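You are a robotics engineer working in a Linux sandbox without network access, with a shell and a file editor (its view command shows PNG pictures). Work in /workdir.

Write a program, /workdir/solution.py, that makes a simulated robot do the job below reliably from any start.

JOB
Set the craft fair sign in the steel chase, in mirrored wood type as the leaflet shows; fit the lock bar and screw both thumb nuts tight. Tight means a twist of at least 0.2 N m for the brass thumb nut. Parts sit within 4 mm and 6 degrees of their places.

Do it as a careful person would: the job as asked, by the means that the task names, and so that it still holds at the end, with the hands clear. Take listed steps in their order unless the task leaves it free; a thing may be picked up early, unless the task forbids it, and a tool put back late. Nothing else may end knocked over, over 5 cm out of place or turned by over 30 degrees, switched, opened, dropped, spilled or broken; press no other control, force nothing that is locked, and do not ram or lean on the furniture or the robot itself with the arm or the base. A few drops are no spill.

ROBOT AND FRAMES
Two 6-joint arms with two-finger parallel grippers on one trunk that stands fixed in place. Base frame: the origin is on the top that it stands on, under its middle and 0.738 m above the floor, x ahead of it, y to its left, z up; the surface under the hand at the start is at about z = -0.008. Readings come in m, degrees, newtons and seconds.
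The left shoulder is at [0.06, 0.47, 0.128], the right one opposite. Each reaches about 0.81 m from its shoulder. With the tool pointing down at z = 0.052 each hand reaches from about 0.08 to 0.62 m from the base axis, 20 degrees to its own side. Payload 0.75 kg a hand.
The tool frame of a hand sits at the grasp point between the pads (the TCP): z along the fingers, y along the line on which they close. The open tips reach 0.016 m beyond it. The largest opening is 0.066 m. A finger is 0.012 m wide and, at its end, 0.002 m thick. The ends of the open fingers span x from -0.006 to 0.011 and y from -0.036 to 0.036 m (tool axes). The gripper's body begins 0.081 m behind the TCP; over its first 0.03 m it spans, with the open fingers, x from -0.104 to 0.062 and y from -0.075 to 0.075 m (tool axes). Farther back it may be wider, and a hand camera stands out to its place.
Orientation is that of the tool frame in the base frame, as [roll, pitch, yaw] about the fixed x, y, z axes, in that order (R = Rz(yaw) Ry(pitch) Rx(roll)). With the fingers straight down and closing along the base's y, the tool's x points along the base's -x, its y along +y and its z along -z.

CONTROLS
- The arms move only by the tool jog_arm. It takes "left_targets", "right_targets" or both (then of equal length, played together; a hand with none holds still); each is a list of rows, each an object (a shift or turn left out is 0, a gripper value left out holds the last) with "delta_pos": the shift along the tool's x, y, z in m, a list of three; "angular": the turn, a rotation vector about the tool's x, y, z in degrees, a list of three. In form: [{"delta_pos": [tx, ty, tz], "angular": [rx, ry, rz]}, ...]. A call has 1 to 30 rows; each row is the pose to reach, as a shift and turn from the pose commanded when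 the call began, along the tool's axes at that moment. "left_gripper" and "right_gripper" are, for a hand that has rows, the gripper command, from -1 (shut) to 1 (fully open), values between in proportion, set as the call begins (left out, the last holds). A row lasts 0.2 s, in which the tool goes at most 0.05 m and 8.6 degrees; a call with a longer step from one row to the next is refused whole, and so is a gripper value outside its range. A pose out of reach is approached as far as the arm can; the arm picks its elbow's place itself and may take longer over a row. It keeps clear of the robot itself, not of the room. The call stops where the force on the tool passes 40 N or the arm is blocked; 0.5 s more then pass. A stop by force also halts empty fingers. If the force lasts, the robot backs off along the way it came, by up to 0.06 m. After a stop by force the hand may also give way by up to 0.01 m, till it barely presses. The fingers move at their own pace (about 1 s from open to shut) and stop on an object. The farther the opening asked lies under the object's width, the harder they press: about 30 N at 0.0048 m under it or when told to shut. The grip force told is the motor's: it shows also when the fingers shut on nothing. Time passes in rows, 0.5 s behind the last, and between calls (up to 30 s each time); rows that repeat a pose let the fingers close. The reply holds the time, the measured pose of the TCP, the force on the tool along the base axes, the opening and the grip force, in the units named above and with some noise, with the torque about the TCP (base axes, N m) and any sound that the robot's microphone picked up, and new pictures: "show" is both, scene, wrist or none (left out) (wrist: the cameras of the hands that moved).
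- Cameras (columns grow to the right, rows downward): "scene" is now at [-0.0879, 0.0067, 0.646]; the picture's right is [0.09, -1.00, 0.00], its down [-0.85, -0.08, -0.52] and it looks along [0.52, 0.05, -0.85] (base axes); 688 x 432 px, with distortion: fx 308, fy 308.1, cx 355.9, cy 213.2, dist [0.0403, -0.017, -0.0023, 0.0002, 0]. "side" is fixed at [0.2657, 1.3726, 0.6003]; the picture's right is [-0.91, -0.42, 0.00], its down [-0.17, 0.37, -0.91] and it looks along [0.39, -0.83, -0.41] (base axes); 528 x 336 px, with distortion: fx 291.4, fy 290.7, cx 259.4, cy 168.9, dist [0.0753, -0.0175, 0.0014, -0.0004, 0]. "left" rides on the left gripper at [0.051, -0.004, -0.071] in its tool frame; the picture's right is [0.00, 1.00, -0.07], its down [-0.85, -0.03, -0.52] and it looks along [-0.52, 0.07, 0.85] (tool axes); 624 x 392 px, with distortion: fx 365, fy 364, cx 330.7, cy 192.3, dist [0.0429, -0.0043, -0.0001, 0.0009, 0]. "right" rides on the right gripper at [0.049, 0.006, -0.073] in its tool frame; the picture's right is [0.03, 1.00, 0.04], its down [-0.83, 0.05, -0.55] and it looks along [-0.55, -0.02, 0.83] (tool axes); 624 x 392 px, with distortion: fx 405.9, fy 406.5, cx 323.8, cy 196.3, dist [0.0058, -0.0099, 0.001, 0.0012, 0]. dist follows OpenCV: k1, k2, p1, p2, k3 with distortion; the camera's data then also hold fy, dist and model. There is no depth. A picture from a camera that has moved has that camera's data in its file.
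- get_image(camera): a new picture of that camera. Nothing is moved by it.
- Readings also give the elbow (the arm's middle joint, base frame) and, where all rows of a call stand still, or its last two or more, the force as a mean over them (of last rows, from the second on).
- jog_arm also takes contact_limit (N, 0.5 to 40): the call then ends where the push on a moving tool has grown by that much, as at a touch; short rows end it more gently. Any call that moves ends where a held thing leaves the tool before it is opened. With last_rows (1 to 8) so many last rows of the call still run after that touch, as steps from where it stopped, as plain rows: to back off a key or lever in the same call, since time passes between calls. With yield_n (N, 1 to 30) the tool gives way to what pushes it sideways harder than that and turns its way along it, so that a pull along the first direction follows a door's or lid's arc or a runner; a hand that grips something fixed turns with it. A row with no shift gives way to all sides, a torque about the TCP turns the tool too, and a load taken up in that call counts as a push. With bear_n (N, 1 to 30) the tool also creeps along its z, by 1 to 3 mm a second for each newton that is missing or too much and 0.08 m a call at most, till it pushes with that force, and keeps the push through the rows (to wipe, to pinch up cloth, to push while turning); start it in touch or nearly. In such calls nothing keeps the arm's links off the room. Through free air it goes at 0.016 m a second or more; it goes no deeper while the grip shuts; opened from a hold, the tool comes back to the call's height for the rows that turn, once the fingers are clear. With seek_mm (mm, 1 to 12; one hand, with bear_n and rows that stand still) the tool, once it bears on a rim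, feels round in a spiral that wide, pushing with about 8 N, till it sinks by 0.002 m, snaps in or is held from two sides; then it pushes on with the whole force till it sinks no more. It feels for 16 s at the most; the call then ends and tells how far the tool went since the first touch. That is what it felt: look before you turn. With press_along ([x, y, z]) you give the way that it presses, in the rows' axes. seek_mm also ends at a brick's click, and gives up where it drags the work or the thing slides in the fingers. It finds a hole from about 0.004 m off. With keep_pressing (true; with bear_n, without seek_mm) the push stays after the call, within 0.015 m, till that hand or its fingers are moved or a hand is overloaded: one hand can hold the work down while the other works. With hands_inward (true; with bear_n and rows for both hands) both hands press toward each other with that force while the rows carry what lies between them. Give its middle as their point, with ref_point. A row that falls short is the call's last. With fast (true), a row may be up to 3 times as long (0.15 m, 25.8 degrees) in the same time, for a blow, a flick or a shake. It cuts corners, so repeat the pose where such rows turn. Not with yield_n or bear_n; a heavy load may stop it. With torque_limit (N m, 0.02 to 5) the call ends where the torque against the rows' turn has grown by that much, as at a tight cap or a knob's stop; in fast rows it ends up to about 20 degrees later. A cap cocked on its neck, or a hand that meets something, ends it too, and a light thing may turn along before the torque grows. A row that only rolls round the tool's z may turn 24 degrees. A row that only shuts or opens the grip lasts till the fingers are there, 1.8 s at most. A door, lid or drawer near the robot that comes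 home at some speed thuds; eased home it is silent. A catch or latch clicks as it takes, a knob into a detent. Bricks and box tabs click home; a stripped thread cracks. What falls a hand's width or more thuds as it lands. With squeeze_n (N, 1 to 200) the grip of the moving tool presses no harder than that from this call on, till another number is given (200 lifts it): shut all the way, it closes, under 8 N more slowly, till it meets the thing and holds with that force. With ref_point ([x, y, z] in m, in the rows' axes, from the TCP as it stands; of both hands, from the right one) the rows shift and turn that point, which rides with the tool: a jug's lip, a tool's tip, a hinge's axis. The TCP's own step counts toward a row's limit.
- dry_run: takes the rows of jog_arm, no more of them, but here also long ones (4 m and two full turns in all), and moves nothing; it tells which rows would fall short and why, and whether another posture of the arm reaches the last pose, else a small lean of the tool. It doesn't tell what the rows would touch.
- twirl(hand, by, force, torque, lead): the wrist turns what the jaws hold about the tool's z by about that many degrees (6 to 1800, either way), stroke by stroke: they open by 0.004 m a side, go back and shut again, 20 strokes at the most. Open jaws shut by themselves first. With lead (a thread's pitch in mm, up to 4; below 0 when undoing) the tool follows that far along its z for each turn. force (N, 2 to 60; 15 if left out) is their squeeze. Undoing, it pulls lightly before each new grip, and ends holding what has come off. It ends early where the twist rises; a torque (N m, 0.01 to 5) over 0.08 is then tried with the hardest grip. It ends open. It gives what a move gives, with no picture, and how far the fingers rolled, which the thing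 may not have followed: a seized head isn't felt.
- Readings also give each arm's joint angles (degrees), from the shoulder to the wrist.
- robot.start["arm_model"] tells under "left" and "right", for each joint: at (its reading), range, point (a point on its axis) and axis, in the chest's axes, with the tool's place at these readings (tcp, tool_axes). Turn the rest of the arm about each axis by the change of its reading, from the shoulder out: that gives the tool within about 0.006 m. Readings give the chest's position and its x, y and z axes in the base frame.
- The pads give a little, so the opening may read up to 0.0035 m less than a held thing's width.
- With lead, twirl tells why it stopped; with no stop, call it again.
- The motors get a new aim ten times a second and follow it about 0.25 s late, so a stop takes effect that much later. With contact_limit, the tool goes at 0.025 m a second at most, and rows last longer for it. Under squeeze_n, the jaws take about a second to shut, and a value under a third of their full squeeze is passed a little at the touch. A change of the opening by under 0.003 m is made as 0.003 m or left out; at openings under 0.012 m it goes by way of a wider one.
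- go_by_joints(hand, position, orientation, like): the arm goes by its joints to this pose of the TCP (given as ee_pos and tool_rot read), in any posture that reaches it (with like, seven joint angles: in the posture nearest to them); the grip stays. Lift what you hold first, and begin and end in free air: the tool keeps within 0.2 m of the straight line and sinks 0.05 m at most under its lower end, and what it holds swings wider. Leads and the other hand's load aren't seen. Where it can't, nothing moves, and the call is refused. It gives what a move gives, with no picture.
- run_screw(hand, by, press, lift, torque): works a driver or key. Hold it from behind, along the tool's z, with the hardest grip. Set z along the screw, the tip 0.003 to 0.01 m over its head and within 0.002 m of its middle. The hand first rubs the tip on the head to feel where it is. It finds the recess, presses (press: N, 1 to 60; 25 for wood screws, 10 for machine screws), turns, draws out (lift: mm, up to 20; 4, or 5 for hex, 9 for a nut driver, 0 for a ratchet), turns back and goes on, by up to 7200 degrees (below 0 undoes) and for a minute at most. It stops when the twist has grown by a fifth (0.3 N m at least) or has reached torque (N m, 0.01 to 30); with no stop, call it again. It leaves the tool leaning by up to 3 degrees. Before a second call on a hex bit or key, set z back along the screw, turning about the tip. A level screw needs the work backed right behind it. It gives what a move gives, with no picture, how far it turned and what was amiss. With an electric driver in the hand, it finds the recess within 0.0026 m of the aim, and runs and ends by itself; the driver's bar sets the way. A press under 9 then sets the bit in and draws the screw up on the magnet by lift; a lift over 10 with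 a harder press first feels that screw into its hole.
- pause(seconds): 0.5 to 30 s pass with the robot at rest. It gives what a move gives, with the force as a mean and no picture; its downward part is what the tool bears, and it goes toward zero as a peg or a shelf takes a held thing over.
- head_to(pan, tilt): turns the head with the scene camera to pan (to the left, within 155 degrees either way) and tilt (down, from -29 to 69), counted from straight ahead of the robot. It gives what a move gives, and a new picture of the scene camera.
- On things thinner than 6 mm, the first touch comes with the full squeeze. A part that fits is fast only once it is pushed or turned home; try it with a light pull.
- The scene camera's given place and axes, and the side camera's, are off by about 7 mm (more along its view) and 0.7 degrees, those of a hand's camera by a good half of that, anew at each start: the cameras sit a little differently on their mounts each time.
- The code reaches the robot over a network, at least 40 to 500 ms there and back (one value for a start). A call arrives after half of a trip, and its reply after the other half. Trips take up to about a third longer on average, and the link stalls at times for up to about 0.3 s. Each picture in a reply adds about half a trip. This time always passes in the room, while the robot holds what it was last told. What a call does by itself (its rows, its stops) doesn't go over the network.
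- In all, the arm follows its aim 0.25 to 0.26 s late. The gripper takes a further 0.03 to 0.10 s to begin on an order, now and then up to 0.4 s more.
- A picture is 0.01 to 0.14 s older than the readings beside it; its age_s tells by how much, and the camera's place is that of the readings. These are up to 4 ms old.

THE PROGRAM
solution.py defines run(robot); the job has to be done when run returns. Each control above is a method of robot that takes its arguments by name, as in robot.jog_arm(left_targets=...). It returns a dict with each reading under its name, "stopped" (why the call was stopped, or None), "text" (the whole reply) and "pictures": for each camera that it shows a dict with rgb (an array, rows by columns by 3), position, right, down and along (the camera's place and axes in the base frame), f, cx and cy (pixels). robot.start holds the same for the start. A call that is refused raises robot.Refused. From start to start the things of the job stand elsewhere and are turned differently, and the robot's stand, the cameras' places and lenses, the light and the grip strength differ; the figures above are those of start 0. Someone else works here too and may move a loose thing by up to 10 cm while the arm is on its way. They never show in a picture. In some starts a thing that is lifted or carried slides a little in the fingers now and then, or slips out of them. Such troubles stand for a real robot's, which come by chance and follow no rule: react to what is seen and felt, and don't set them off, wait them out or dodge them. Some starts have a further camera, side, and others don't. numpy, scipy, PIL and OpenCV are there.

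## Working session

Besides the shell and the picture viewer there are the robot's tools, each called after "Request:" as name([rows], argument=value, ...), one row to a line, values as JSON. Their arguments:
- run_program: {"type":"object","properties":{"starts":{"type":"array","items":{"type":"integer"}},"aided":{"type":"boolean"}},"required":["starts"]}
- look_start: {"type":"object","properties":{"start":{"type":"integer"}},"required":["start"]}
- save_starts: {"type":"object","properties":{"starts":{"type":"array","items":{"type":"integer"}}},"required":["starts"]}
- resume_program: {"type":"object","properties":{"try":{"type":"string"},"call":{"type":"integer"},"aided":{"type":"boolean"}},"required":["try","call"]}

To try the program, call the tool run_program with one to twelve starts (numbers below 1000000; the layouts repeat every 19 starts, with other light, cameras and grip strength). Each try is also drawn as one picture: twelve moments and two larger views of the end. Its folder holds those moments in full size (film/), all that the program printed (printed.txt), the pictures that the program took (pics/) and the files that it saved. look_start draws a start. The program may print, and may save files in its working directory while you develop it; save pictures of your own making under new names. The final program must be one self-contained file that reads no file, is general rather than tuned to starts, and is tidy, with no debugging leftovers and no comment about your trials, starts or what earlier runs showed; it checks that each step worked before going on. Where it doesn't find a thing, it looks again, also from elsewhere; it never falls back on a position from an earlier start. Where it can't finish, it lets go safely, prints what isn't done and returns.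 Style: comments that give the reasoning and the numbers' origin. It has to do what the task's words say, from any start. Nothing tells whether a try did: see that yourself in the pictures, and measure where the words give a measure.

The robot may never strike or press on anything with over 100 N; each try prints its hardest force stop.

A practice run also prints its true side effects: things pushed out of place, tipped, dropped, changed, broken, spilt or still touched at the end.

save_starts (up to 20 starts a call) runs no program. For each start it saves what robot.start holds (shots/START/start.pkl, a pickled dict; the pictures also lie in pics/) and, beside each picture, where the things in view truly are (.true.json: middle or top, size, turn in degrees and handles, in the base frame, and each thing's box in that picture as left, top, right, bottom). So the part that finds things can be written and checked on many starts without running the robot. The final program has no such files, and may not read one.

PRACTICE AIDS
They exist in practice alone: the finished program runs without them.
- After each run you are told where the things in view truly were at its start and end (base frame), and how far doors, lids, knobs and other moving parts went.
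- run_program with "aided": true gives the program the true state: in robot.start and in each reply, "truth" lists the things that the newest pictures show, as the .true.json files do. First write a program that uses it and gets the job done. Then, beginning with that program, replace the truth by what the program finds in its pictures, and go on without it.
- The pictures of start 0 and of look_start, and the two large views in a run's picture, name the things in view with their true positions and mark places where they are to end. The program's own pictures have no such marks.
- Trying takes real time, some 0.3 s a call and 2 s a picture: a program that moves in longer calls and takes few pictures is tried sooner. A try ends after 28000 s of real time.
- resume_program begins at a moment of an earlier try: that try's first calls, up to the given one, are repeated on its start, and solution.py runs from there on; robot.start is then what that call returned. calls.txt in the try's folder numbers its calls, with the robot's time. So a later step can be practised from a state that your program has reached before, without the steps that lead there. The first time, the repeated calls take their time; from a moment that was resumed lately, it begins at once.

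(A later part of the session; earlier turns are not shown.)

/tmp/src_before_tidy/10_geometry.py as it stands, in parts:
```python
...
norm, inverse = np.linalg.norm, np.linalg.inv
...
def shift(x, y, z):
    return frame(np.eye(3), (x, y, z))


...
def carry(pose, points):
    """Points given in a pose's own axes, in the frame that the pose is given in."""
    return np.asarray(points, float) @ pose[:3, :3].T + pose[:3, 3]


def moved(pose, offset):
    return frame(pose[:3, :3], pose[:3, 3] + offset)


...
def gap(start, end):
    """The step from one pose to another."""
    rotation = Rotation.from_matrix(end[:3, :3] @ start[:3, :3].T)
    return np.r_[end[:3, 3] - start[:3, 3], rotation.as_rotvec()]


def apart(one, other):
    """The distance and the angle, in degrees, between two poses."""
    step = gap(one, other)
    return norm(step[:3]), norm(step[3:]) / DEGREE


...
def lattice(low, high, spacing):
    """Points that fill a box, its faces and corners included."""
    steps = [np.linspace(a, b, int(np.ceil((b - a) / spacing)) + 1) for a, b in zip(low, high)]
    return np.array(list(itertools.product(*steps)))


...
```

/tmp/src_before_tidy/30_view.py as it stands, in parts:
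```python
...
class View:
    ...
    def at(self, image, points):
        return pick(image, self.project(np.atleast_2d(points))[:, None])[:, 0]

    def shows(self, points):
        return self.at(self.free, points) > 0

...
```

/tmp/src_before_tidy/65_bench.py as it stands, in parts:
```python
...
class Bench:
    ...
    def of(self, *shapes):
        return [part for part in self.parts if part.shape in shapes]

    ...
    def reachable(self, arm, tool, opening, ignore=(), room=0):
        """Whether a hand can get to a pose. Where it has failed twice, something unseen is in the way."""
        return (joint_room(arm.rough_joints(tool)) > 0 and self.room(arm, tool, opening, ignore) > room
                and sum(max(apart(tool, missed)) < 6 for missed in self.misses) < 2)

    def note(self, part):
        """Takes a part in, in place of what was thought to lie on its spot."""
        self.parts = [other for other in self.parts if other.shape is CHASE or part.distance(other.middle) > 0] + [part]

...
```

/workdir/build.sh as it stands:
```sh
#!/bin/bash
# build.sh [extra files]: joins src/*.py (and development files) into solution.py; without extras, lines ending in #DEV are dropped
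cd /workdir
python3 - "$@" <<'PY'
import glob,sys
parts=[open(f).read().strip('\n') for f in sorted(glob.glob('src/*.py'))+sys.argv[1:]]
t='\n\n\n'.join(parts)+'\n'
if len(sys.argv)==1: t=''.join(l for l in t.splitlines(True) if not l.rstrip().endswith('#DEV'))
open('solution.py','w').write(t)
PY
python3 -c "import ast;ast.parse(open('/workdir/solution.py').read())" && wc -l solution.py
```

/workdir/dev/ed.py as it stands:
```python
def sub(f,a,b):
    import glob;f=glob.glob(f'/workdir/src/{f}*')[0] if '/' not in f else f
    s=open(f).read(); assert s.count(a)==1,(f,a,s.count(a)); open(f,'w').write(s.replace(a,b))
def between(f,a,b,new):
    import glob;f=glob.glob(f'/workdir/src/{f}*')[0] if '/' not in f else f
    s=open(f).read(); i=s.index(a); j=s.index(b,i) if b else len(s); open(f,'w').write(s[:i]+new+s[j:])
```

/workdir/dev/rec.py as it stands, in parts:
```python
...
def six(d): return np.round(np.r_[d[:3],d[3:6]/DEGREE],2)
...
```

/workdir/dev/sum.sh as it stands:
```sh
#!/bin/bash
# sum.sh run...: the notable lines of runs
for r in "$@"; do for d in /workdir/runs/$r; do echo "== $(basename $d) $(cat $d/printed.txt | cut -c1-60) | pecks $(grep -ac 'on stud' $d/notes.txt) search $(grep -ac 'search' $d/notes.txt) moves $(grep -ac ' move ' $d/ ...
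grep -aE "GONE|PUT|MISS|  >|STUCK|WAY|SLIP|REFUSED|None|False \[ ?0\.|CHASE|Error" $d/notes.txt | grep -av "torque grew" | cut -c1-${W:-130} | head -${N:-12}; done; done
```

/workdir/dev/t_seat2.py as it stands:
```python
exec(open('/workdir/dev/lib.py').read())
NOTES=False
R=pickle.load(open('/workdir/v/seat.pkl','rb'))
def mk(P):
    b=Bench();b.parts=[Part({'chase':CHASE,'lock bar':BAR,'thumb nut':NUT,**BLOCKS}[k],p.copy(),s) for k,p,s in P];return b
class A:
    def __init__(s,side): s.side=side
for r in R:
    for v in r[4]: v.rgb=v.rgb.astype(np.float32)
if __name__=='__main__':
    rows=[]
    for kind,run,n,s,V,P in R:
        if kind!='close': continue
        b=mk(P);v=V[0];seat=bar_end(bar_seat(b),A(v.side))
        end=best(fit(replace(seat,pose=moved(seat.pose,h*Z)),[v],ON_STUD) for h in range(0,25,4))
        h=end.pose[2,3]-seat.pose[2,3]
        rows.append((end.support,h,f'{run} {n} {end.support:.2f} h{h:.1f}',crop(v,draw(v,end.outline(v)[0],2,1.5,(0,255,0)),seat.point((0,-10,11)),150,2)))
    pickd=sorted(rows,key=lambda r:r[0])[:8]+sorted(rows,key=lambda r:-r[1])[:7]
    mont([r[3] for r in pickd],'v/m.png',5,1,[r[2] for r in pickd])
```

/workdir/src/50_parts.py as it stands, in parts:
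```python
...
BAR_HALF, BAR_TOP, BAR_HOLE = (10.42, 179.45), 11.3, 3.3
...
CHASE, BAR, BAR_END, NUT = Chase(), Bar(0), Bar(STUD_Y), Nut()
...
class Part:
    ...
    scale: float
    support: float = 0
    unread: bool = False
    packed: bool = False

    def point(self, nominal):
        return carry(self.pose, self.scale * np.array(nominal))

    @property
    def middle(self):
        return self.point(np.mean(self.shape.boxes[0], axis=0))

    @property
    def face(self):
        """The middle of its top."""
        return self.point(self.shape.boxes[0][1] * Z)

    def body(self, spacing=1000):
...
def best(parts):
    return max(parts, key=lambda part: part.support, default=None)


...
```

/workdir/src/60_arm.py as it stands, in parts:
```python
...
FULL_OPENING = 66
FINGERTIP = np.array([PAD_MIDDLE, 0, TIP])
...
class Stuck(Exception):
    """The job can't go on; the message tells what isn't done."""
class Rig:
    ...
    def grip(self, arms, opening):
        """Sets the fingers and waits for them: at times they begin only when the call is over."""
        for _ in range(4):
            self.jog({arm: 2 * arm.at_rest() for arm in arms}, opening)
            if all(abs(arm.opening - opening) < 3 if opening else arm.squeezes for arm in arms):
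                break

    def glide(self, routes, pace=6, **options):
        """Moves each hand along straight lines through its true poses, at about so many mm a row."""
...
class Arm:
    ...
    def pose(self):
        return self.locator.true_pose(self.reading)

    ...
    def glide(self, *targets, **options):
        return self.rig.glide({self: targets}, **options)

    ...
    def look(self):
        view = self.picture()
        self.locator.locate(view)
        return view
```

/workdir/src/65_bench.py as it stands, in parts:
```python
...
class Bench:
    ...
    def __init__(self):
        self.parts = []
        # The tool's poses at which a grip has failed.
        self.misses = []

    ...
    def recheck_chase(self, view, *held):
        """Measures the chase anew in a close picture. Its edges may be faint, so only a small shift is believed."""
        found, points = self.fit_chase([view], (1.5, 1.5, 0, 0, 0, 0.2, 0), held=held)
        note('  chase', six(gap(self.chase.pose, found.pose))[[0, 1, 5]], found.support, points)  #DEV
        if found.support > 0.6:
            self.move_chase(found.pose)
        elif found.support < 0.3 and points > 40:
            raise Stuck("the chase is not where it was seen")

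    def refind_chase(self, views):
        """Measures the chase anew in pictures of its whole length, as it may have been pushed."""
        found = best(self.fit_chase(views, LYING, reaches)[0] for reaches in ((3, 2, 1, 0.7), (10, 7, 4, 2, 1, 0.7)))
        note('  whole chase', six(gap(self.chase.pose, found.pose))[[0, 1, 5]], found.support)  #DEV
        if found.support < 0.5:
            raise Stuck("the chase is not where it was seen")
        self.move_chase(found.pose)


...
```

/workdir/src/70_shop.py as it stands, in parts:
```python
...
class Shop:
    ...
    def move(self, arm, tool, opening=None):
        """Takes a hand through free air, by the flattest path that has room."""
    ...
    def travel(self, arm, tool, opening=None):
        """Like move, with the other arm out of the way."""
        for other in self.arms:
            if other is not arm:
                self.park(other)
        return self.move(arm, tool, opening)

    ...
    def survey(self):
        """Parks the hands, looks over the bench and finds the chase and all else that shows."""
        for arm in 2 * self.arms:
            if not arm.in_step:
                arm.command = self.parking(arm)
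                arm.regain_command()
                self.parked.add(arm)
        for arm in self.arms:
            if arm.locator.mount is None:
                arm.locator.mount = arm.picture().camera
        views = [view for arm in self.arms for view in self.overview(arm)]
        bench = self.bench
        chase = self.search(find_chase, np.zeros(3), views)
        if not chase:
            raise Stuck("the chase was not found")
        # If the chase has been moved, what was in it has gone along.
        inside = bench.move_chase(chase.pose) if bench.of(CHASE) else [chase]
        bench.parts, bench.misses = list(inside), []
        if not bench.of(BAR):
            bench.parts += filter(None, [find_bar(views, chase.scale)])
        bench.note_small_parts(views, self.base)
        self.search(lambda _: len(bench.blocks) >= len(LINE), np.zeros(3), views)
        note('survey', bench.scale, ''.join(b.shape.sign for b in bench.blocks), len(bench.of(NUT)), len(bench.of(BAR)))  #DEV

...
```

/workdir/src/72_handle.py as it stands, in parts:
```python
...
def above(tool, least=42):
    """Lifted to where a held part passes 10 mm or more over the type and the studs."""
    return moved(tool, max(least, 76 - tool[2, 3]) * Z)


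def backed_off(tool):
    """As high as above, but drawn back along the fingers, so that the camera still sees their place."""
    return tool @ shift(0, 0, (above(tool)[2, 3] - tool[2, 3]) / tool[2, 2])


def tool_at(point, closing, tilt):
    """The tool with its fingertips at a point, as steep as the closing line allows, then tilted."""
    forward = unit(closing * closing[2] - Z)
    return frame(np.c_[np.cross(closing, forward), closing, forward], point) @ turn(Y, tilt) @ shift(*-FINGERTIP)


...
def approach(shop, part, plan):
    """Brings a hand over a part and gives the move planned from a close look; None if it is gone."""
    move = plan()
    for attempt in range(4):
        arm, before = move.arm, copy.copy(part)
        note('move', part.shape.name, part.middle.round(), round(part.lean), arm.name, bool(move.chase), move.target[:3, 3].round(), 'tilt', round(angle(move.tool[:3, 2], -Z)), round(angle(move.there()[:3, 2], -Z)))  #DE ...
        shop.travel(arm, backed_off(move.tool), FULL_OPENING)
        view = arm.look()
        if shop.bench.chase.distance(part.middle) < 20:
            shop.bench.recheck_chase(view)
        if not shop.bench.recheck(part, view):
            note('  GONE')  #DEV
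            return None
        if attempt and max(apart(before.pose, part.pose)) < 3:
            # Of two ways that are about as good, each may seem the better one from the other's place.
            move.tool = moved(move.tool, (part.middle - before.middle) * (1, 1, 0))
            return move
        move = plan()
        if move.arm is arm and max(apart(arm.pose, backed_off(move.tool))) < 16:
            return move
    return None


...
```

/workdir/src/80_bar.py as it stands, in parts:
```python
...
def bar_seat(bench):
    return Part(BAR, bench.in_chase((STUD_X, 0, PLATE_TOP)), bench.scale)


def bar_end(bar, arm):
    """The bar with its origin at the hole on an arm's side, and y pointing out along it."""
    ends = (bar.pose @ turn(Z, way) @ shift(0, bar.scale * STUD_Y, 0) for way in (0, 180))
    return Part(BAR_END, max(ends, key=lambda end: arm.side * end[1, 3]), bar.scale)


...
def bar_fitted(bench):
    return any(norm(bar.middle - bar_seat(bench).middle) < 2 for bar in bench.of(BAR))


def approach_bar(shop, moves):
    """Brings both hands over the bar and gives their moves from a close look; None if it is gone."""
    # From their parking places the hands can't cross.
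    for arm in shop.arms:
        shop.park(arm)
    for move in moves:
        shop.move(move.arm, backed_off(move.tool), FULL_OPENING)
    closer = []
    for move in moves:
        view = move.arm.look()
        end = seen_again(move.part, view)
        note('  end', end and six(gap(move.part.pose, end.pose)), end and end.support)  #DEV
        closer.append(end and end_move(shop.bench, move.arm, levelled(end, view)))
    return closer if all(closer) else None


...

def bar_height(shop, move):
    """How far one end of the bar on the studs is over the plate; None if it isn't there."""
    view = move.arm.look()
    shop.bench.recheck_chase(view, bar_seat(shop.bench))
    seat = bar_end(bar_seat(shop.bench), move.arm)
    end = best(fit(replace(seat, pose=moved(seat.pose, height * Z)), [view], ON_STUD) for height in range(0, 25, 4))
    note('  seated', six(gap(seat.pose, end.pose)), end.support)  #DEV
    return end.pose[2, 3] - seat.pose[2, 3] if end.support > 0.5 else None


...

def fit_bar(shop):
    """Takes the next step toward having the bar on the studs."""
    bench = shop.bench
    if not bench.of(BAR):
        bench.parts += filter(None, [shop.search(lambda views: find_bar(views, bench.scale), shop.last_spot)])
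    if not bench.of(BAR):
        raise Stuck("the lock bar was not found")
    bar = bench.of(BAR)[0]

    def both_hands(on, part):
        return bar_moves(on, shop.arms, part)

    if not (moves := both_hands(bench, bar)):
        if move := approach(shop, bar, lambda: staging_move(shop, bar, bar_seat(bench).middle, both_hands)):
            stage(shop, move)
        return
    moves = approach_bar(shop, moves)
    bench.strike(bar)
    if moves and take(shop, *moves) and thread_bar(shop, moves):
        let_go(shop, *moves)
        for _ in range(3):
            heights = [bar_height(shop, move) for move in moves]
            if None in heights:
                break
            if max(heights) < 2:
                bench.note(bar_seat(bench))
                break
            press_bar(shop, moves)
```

```bash
cd /workdir && cat > dev/t_seat5.py <<'E'
__name__='x';exec(open('/workdir/dev/t_seat2.py').read())
O={'close':[],'before':[]}
for kind,run,n,s,V,P in R:
    if kind=='after': continue
    b=mk(P)
    for v in V:
      for side in ([v.side] if kind=='close' else (1,-1)):
        end=bar_end(bar_seat(b),A(side));top=end.point(lattice((-7,-25,BAR_TOP),(7,12,BAR_TOP),3));sh=v.shows(top)
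        if sh.mean()>.3: t=v.at(v.tint,top)[sh];O[kind].append((np.mean(t[:,0]<-.2),*np.median(t,axis=0)))
for k,o in O.items():
    o=np.array(o);print(k,len(o))
    for c in o.T: print('  ',np.sort(c)[[0,1,2,3,len(c)//2,-4,-3,-2,-1]])
E
python3 dev/t_seat5.py
```

```text
close 74
   [0.87 0.88 0.89 0.9  0.93 0.95 0.95 0.95 0.95]
   [-0.88 -0.83 -0.82 -0.77 -0.58 -0.46 -0.45 -0.42 -0.42]
   [-1.77 -1.76 -1.75 -1.66 -1.19 -0.91 -0.9  -0.89 -0.88]
before 127
   [0.   0.   0.   0.   0.   0.   0.   0.01 0.01]
   [-0.13 -0.11 -0.1  -0.07  0.01  0.09  0.1   0.1   0.11]
   [-0.21 -0.17 -0.17 -0.14  0.04  0.17  0.18  0.18  0.2 ]
```

```bash
cd /workdir && cat > /tmp/e1.py <<'E'
exec(open('dev/ed.py').read())
between('80','def bar_height(','def fit_bar(','''def press_end(shop, arm):
    """Presses the bar down 22 mm inside a stud; True if it is there and lies on the plate.

    A picture tells by the colour whether it is there, and the shut fingers feel its height.
    """
    end = bar_end(bar_seat(shop.bench), arm)
    tool = tool_at(end.point((-2, -22, BAR_TOP)), -end.pose[:3, 0], 0)
    shop.travel(arm, above(tool), FULL_OPENING)
    view = arm.look()
    # Blue over red is under -0.85 on the bar and over -0.25 on the bare plate.
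    blue = view.at(view.tint, end.point(lattice((-7, -25, BAR_TOP), (7, 12, BAR_TOP), 3)))[:, 1]
    note('  bar colour', np.mean(blue < -0.5), np.median(blue))  #DEV
    if np.mean(blue < -0.5) < 0.6:
        return False
    shop.rig.grip([arm], 0)
    # In stages, so as not to lean on a bar that lies on top of the studs.
    for aim in (15, 6, -3):
        arm.glide(moved(tool, aim * Z), pace=3)
        if (height := gap(tool, arm.pose)[2]) > aim + 6:
            break
    note('  bar felt', aim, height, six(gap(tool, arm.pose))[:2])  #DEV
    arm.glide(above(tool))
    shop.rig.grip([arm], FULL_OPENING)
    return height < 3


def seat_bar(shop):
    """Takes the bar in as fitted if both its ends are found down on the studs; True if they are."""
    bench = shop.bench
    if all(press_end(shop, arm) for arm in shop.arms):
        bench.parts = [part for part in bench.parts if part.shape is not BAR] + [bar_seat(bench)]
    return bar_fitted(bench)


''')
between('80','''    if not bench.of(BAR):
        raise Stuck''','''    def both_hands''','''    bar = best(bench.of(BAR))
    # After a try that seemed to fail it may be on the studs after all.
    if (not bar or norm((bar.middle - bar_seat(bench).middle)[:2]) < 15) and seat_bar(shop):
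        return
    if not bar:
        raise Stuck("the lock bar was not found")

''')
between('80','''        for _ in range(3):
            heights''',None,'''        seat_bar(shop)
''')
sub('72','''    @property
    def cost(self):''','''    def viewpoint(self, bench):
        """The pose for a close look. Some cameras sit so that the hand has to keep back to have all in view."""
        tool = backed_off(self.tool)
        _, down, along = carry(inverse(tool @ self.arm.locator.mount) @ self.tool, FINGERTIP)
        # The pictures end at 0.47 or more above their middle, and a block takes up 0.15 of that.
        back = tool @ shift(max(0, -0.3 * along - down), 0, 0)
        return back if bench.reachable(self.arm, back, self.opening) else tool

    @property
    def cost(self):''')
sub('72','shop.travel(arm, backed_off(move.tool), FULL_OPENING)','shop.travel(arm, move.viewpoint(shop.bench), FULL_OPENING)')
sub('72','max(apart(arm.pose, backed_off(move.tool))) < 16','max(apart(arm.pose, move.viewpoint(shop.bench))) < 16')
sub('72','''            note('  GONE')  #DEV
''','''            note('  GONE')  #DEV
            shop.bench.misses.append(move.tool)
''')
sub('80','shop.move(move.arm, backed_off(move.tool), FULL_OPENING)','shop.move(move.arm, move.viewpoint(shop.bench), FULL_OPENING)')
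sub('65',"# The tool's poses at which a grip has failed.","# The tool's poses for which a grip, or the close look before it, has failed.")
E
python3 /tmp/e1.py; grep -ah "  chase" runs/02[5678]_*/notes.txt runs/032_*/notes.txt | awk '{print $(NF-1), $NF}' | sort -n | head -20; grep -ah "whole chase" runs/02[5678]_*/notes.txt runs/032_*/notes.txt | awk '{print $NF}' | sort -n | head -8
```

```text
0 10
0 10
0 10
0 10
0 10
0 10
0 10
0 10
0 10
0 10
0 10
0 10
0 10
0 10
0 10
0 10
0 10
0 10
0 10
0 10
0.55
0.59
0.61
0.67
0.68
0.68
0.69
0.69
```

```bash
cd /workdir && grep -a "  chase" runs/02[5678]_*/notes.txt runs/032_*/notes.txt | grep -v whole | awk '$NF>40{print $(NF-1), $NF, $1}' | sort -n | head -24;  grep -a "  chase" runs/02[5678]_*/notes.txt runs/032_*/notes.txt | grep -v whole | awk '$NF>40' | wc -l; grep -a "STUCK" runs/0[123]*/notes.txt | cut -c1-150
```

```text
0.29 41 runs/026_start4/notes.txt:402
0.31 42 runs/026_start4/notes.txt:371
0.32 42 runs/026_start4/notes.txt:390
0.32 47 runs/026_start4/notes.txt:355
0.32 48 runs/026_start4/notes.txt:394
0.33 48 runs/026_start4/notes.txt:377
0.35 44 runs/026_start4/notes.txt:382
0.36 46 runs/026_start4/notes.txt:362
0.40 62 runs/026_start4/notes.txt:353
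0.50 41 runs/028_start103/notes.txt:65
0.52 41 runs/032_start103/notes.txt:66
0.53 43 runs/027_start29/notes.txt:489
0.53 66 runs/032_start111/notes.txt:358
0.55 52 runs/028_start110/notes.txt:334
0.59 44 runs/028_start105/notes.txt:333
0.61 46 runs/027_start24/notes.txt:402
0.61 49 runs/027_start28/notes.txt:411
0.63 108 runs/027_start21/notes.txt:219
0.63 47 runs/032_start111/notes.txt:378
0.63 53 runs/027_start28/notes.txt:408
0.63 86 runs/027_start21/notes.txt:213
0.64 108 runs/032_start103/notes.txt:74
0.64 41 runs/028_start105/notes.txt:336
0.64 48 runs/032_start103/notes.txt:465
1291
runs/026_start4/notes.txt:402 STUCK the chase is not where it was seen
runs/028_start102/notes.txt:488 STUCK a block is not seen in its place behind the lock bar
runs/028_start103/notes.txt:382 STUCK the letter F was not found
runs/028_start103/notes.txt:1056 STUCK the letter F was not found
```

```bash
cd /workdir && cat > /tmp/e2.py <<'E'
exec(open('dev/ed.py').read())
sub('65','found.support < 0.3 and points > 40','found.support < 0.25 and points > 50')
sub('65','''        if found.support < 0.5:
            raise Stuck''','''        if found.support < 0.4:
            raise Stuck''')
E
python3 /tmp/e2.py; ./build.sh dev/rec.py; sed -n 68,140p src/80_bar.py
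```

```text
2679 solution.py
    note('  down', *[m.error for m in moves])  #DEV
    return all(move.error[2] < BAR_DROP + 4 for move in moves)


def press_end(shop, arm):
    """Presses the bar down 22 mm inside a stud; True if it is there and lies on the plate.

    A picture tells by the colour whether it is there, and the shut fingers feel its height.
    """
    end = bar_end(bar_seat(shop.bench), arm)
    tool = tool_at(end.point((-2, -22, BAR_TOP)), -end.pose[:3, 0], 0)
    shop.travel(arm, above(tool), FULL_OPENING)
    view = arm.look()
    # Blue over red is under -0.85 on the bar and over -0.25 on the bare plate.
    blue = view.at(view.tint, end.point(lattice((-7, -25, BAR_TOP), (7, 12, BAR_TOP), 3)))[:, 1]
    note('  bar colour', np.mean(blue < -0.5), np.median(blue))  #DEV
    if np.mean(blue < -0.5) < 0.6:
        return False
    shop.rig.grip([arm], 0)
    # In stages, so as not to lean on a bar that lies on top of the studs.
    for aim in (15, 6, -3):
        arm.glide(moved(tool, aim * Z), pace=3)
        if (height := gap(tool, arm.pose)[2]) > aim + 6:
            break
    note('  bar felt', aim, height, six(gap(tool, arm.pose))[:2])  #DEV
    arm.glide(above(tool))
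    shop.rig.grip([arm], FULL_OPENING)
    return height < 3


def seat_bar(shop):
    """Takes the bar in as fitted if both its ends are found down on the studs; True if they are."""
    bench = shop.bench
    if all(press_end(shop, arm) for arm in shop.arms):
        bench.parts = [part for part in bench.parts if part.shape is not BAR] + [bar_seat(bench)]
    return bar_fitted(bench)


def fit_bar(shop):
    """Takes the next step toward having the bar on the studs."""
    bench = shop.bench
    if not bench.of(BAR):
        bench.parts += filter(None, [shop.search(lambda views: find_bar(views, bench.scale), shop.last_spot)])
    bar = best(bench.of(BAR))
    # After a try that seemed to fail it may be on the studs after all.
    if (not bar or norm((bar.middle - bar_seat(bench).middle)[:2]) < 15) and seat_bar(shop):
        return
    if not bar:
        raise Stuck("the lock bar was not found")

    def both_hands(on, part):
        return bar_moves(on, shop.arms, part)

    if not (moves := both_hands(bench, bar)):
        if move := approach(shop, bar, lambda: staging_move(shop, bar, bar_seat(bench).middle, both_hands)):
            stage(shop, move)
        return
    moves = approach_bar(shop, moves)
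    bench.strike(bar)
    if moves and take(shop, *moves) and thread_bar(shop, moves):
        let_go(shop, *moves)
        seat_bar(shop)
```

Request:
run_program(starts=[1001,1007,1012,1017])

```text
start 1001: the program ran to its end; ended at 1173 s after 513 calls; force stops 0; side effects: none; picture: runs/036_start1001/film.png
truly, at the start (base frame, m): steel type chase middle [0.286, 0.115, 0.025], turned -91.0 degrees; letter r block middle [0.383, -0.156, 0.02], turned -123.0 degrees; letter i block middle [0.267, 0.494, 0.02], turned 153.0 degrees; letter a block middle [0.181, -0.254, 0.02], turned -141.0 degrees; letter f block middle [0.423, 0.313, 0.02], turned -94.0 degrees; flower block middle [0.253, 0.341, 0.02], turned -70.0 degrees; letter t block middle [0.147, 0.293, 0.008], turned 146.0 degrees; letter f block middle [0.376, -0.21, 0.02], turned -107.0 degrees; letter a block middle [0.286, 0.433, 0.02], turned -139.0 degrees; letter r block middle [0.184, -0.154, 0.02], turned 130.0 degrees; letter c block middle [0.267, -0.108, 0.02], turned 123.0 degrees; lock bar middle [0.211, 0.094, 0.015], turned 91.0 degrees; brass thumb nut middle [0.378, 0.06, 0.017], turned 95.0 degrees; brass thumb nut middle [0.398, 0.145, 0.017], turned 84.0 degrees; blue work board middle [0.346, 0.095, 0.003], turned -90.0 degrees; typesetting leaflet middle [0.632, 0.098, 0.129], turned -90.0 degrees
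truly, at the end (base frame, m): steel type chase middle [0.286, 0.114, 0.025], turned -91.0 degrees; letter r block middle [0.291, 0.228, 0.03], turned -91.0 degrees; letter i block middle [0.291, 0.207, 0.03], turned 89.0 degrees; letter a block middle [0.289, 0.057, 0.03], turned -91.0 degrees; letter f block middle [0.291, 0.16, 0.03], turned -91.0 degrees; flower block middle [0.29, 0.133, 0.03], turned -91.0 degrees; letter t block middle [0.29, 0.105, 0.03], turned -91.0 degrees; letter f block middle [0.29, 0.082, 0.03], turned -91.0 degrees; letter a block middle [0.291, 0.186, 0.03], turned -91.0 degrees; letter r block middle [0.289, 0.028, 0.03], turned -91.0 degrees; letter c block middle [0.289, 0.002, 0.03], turned -91.0 degrees; lock bar middle [0.261, 0.114, 0.024], turned 89.0 degrees; brass thumb nut middle [0.259, -0.054, 0.038], turned 65.0 degrees; brass thumb nut middle [0.263, 0.283, 0.038], turned -87.0 degrees; purple t-shirt middle [0.322, -0.469, 0.029], its own corners (two of the hem, then the upper outer ends) [[0.235, -0.478, -0.002], [0.309, -0.464, -0.002], [0.369, -0.568, -0.002], [0.263, -0.395, -0.002]], the middle of its top edge [0.41, -0.495, -0.002], 21% lying open; blue work board middle [0.346, 0.095, 0.003], turned -90.0 degrees
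The sign is set, the lock bar is on and both thumb nuts are tight.

start 1007: the program ran to its end; ended at 1905 s after 688 calls; force stops 0; side effects: none; picture: runs/036_start1007/film.png
truly, at the start (base frame, m): steel type chase middle [0.293, 0.107, 0.019], turned -95.0 degrees; letter r block middle [0.242, -0.282, 0.014], turned -111.0 degrees; letter i block middle [0.227, 0.447, 0.014], turned 150.0 degrees; letter a block middle [0.252, 0.325, 0.014], turned 113.0 degrees; letter f block middle [0.289, 0.483, 0.014], turned -124.0 degrees; flower block middle [0.127, -0.255, 0.002], turned -179.0 degrees; letter t block middle [0.463, 0.319, 0.014], turned -149.0 degrees; letter f block middle [0.302, -0.243, 0.014], turned 4.0 degrees; letter a block middle [0.29, -0.303, 0.014], turned 163.0 degrees; letter r block middle [0.157, -0.16, 0.014], turned 175.0 degrees; letter c block middle [0.285, 0.404, 0.014], turned 121.0 degrees; lock bar middle [0.205, 0.084, 0.009], turned 88.0 degrees; brass thumb nut middle [0.452, 0.265, 0.011], turned -48.0 degrees; brass thumb nut middle [0.44, -0.063, 0.011], turned 66.0 degrees; blue work board middle [0.339, 0.077, -0.002], turned -93.0 degrees; typesetting leaflet middle [0.652, 0.093, 0.124], turned -93.0 degrees
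truly, at the end (base frame, m): steel type chase middle [0.292, 0.106, 0.019], turned -95.0 degrees; letter r block middle [0.289, 0.024, 0.024], turned -96.0 degrees; letter i block middle [0.305, 0.194, 0.024], turned -95.0 degrees; letter a block middle [0.303, 0.174, 0.024], turned -95.0 degrees; letter f block middle [0.3, 0.149, 0.024], turned -95.0 degrees; flower block middle [0.298, 0.124, 0.024], turned -95.0 degrees; letter t block middle [0.296, 0.097, 0.024], turned -95.0 degrees; letter f block middle [0.294, 0.076, 0.024], turned -95.0 degrees; letter a block middle [0.291, 0.051, 0.024], turned -96.0 degrees; letter r block middle [0.306, 0.214, 0.024], turned -95.0 degrees; letter c block middle [0.286, -0.003, 0.024], turned -95.0 degrees; lock bar middle [0.269, 0.109, 0.018], turned 85.0 degrees; brass thumb nut middle [0.283, 0.269, 0.032], turned -25.0 degrees; brass thumb nut middle [0.253, -0.052, 0.032], turned -87.0 degrees; purple t-shirt middle [0.282, -0.485, 0.024], its own corners (two of the hem, then the upper outer ends) [[0.194, -0.489, -0.007], [0.269, -0.479, -0.007], [0.323, -0.587, -0.007], [0.227, -0.407, -0.007]], the middle of its top edge [0.368, -0.516, -0.007], 21% lying open; blue work board middle [0.339, 0.077, -0.002], turned -93.0 degrees
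The sign is set, the lock bar is on and both thumb nuts are tight.

start 1012: the program ran to its end; ended at 1531 s after 618 calls; force stops 0; side effects: none; picture: runs/036_start1012/film.png
truly, at the start (base frame, m): steel type chase middle [0.323, 0.083, 0.027], turned 86.0 degrees; letter r block middle [0.397, -0.177, 0.022], turned 127.0 degrees; letter i block middle [0.317, 0.313, 0.022], turned -90.0 degrees; letter a block middle [0.236, -0.125, 0.022], turned -151.0 degrees; letter f block middle [0.39, 0.424, 0.022], turned -37.0 degrees; flower block middle [0.213, -0.238, 0.022], turned 177.0 degrees; letter t block middle [0.26, 0.478, 0.022], turned 13.0 degrees; letter f block middle [0.319, -0.325, 0.022], turned -58.0 degrees; letter a block middle [0.395, -0.282, 0.022], turned 8.0 degrees; letter r block middle [0.359, 0.499, 0.022], turned -109.0 degrees; letter c block middle [0.199, 0.306, 0.01], turned -150.0 degrees; lock bar middle [0.246, 0.106, 0.017], turned 88.0 degrees; brass thumb nut middle [0.433, -0.08, 0.019], turned 168.0 degrees; brass thumb nut middle [0.453, 0.129, 0.019], turned -14.0 degrees; purple t-shirt middle [0.324, -0.474, 0.031], its own corners (two of the hem, then the upper outer ends) [[0.236, -0.479, 0.0], [0.311, -0.469, 0.0], [0.366, -0.575, 0.0], [0.268, -0.397, 0.0]], the middle of its top edge [0.41, -0.504, 0.0], 21% lying open
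truly, at the end (base frame, m): steel type chase middle [0.323, 0.083, 0.027], turned 86.0 degrees; letter r block middle [0.312, -0.031, 0.032], turned 86.0 degrees; letter i block middle [0.313, -0.01, 0.032], turned -94.0 degrees; letter a block middle [0.314, 0.012, 0.032], turned 86.0 degrees; letter f block middle [0.321, 0.117, 0.032], turned 87.0 degrees; flower block middle [0.318, 0.065, 0.032], turned 86.0 degrees; letter t block middle [0.32, 0.093, 0.032], turned 86.0 degrees; letter f block middle [0.316, 0.037, 0.032], turned 86.0 degrees; letter a block middle [0.323, 0.143, 0.032], turned 87.0 degrees; letter r block middle [0.325, 0.172, 0.032], turned 86.0 degrees; letter c block middle [0.327, 0.199, 0.032], turned 86.0 degrees; lock bar middle [0.349, 0.081, 0.026], turned 86.0 degrees; brass thumb nut middle [0.337, -0.088, 0.04], turned 45.0 degrees; brass thumb nut middle [0.36, 0.251, 0.04], turned -62.0 degrees; purple t-shirt middle [0.324, -0.474, 0.031], its own corners (two of the hem, then the upper outer ends) [[0.236, -0.479, 0.0], [0.311, -0.469, 0.0], [0.366, -0.575, 0.0], [0.268, -0.397, 0.0]], the middle of its top edge [0.41, -0.504, 0.0], 21% lying open; blue work board middle [0.381, 0.1, 0.005], turned -93.0 degrees
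The sign is set, the lock bar is on and both thumb nuts are tight.

start 1017: the program ran to its end; ended at 1562 s after 693 calls; force stops 0; side effects: none; picture: runs/036_start1017/film.png
truly, at the start (base frame, m): steel type chase middle [0.324, 0.176, 0.024], turned -94.0 degrees; letter r block middle [0.352, -0.18, 0.019], turned 86.0 degrees; letter i block middle [0.215, 0.567, 0.019], turned -149.0 degrees; letter a block middle [0.399, -0.202, 0.019], turned 158.0 degrees; letter f block middle [0.329, 0.547, 0.019], turned -79.0 degrees; flower block middle [0.327, -0.284, 0.015], turned 16.0 degrees; letter t block middle [0.234, -0.255, 0.019], turned -76.0 degrees; letter f block middle [0.27, 0.426, 0.019], turned -174.0 degrees; letter a block middle [0.213, 0.496, 0.019], turned 1.0 degrees; letter r block middle [0.308, -0.09, 0.019], turned 33.0 degrees; letter c block middle [0.207, 0.43, 0.019], turned 87.0 degrees; lock bar middle [0.175, 0.155, 0.006], turned -90.0 degrees; brass thumb nut middle [0.504, 0.108, 0.015], turned -137.0 degrees; brass thumb nut middle [0.46, -0.031, 0.015], turned -67.0 degrees; blue work board middle [0.367, 0.158, 0.001], turned -90.0 degrees; purple t-shirt middle [0.341, -0.406, 0.028], its own corners (two of the hem, then the upper outer ends) [[0.254, -0.415, -0.004], [0.328, -0.401, -0.003], [0.388, -0.505, -0.004], [0.282, -0.331, -0.004]], the middle of its top edge [0.429, -0.431, -0.003], 21% lying open
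truly, at the end (base frame, m): steel type chase middle [0.324, 0.176, 0.024], turned -94.0 degrees; letter r block middle [0.323, 0.089, 0.029], turned -94.0 degrees; letter i block middle [0.335, 0.27, 0.029], turned -94.0 degrees; letter a block middle [0.325, 0.118, 0.029], turned -94.0 degrees; letter f block middle [0.327, 0.144, 0.029], turned -94.0 degrees; flower block middle [0.33, 0.195, 0.029], turned 86.0 degrees; letter t block middle [0.328, 0.167, 0.029], turned -94.0 degrees; letter f block middle [0.332, 0.222, 0.029], turned -94.0 degrees; letter a block middle [0.333, 0.248, 0.029], turned -94.0 degrees; letter r block middle [0.336, 0.291, 0.029], turned -94.0 degrees; letter c block middle [0.321, 0.061, 0.029], turned -94.0 degrees; lock bar middle [0.298, 0.178, 0.023], turned -94.0 degrees; brass thumb nut middle [0.31, 0.349, 0.037], turned 41.0 degrees; brass thumb nut middle [0.287, 0.007, 0.037], turned -177.0 degrees; purple t-shirt middle [0.341, -0.406, 0.027], its own corners (two of the hem, then the upper outer ends) [[0.254, -0.415, -0.004], [0.328, -0.401, -0.003], [0.388, -0.505, -0.004], [0.282, -0.331, -0.004]], the middle of its top edge [0.429, -0.431, -0.003], 21% lying open; blue work board middle [0.367, 0.158, 0.001], turned -90.0 degrees
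The sign is set, the lock bar is on and both thumb nuts are tight.
```

```bash
cd /workdir && N=10 dev/sum.sh '036_*'; grep -a "bar felt\|bar colour" runs/036_*/notes.txt
```

```text
== 036_start1001 The sign is set, the lock bar is on and both thumb nuts are  | pecks 3 search 0 moves 13 strokes 18 | / 0.03 0.17 0.24 0.33 0.30 0.44 / 0.22 0.25 0.21 0.20 0.20 0.07 0.09 0.11 0.24 0.30 0.42 
== 036_start1007 The sign is set, the lock bar is on and both thumb nuts are  | pecks 4 search 1 moves 15 strokes 14 | / 0.18 0.20 0.29 0.34 0.24 0.27 0.28 0.23 0.22 0.23 0.28 0.27 0.29 0.27 0.20 0.23 0.24 0.25 0.24 0.24 0.27 0.20 0.21 0.30 0.28 0.27 0.21 0.24 / 0.18 0.12 0.09 0.08 0.02 -0.05 0.07 0.14 0.20 0.32 0.27 0.32 0.26 0.25 0.20 0.25 0.30 0.23 0.19 0.23 0.20 0.23 0.32 0.24 0.28 0.23 0.10 0.23 0.32 0.25 0.22 0.28 0.10 0.20 0.30 0.28 0.28 0.27 0.19 0.18 0.26 0.32 0.37 0.35 0.26 
117 STUCK no hand can take the flower where it lies
== 036_start1012 The sign is set, the lock bar is on and both thumb nuts are  | pecks 4 search 0 moves 19 strokes 16 | / 0.27 0.29 0.37 0.35 0.39 0.34 0.40 0.33 0.31 0.34 0.37 0.49 / 0.33 0.47 
== 036_start1017 The sign is set, the lock bar is on and both thumb nuts are  | pecks 4 search 4 moves 24 strokes 16 | / 0.20 0.28 0.29 0.35 0.35 0.33 0.15 0.29 0.34 0.37 0.36 0.42 / / 0.22 0.29 0.29 0.30 0.24 0.20 0.29 0.34 0.40 0.36 0.31 0.31 0.16 0.23 0.33 0.47 
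134   placed False [0. 0. 0. 0. 0. 0.]
210   PUT AWAY [34.9]
runs/036_start1001/notes.txt:253   bar colour 0.90 -1.7747815
runs/036_start1001/notes.txt:257   bar felt -3 0.19 [ 0.13 -0.68]
runs/036_start1001/notes.txt:264   bar colour 0.90 -1.0543578
runs/036_start1001/notes.txt:268   bar felt -3 0.55 [0.04 0.48]
runs/036_start1007/notes.txt:331   bar colour 0.90 -1.3859591
runs/036_start1007/notes.txt:335   bar felt -3 -0.07 [-0.16  0.85]
runs/036_start1007/notes.txt:342   bar colour 0.92 -1.3192819
runs/036_start1007/notes.txt:346   bar felt -3 -0.41 [0.22 0.15]
runs/036_start1012/notes.txt:345   bar colour 0.89 -1.0385208
runs/036_start1012/notes.txt:349   bar felt -3 0.54 [-0.69  0.24]
runs/036_start1012/notes.txt:356   bar colour 0.90 -1.2174289
runs/036_start1012/notes.txt:361   bar felt -3 0.71 [0.   0.25]
runs/036_start1017/notes.txt:392   bar colour 0.90 -1.1791736
runs/036_start1017/notes.txt:398   bar felt -3 0.43 [-0.24 -0.61]
runs/036_start1017/notes.txt:405   bar colour 0.93 -1.6956638
runs/036_start1017/notes.txt:410   bar felt -3 0.43 [-0.37  1.84]
```

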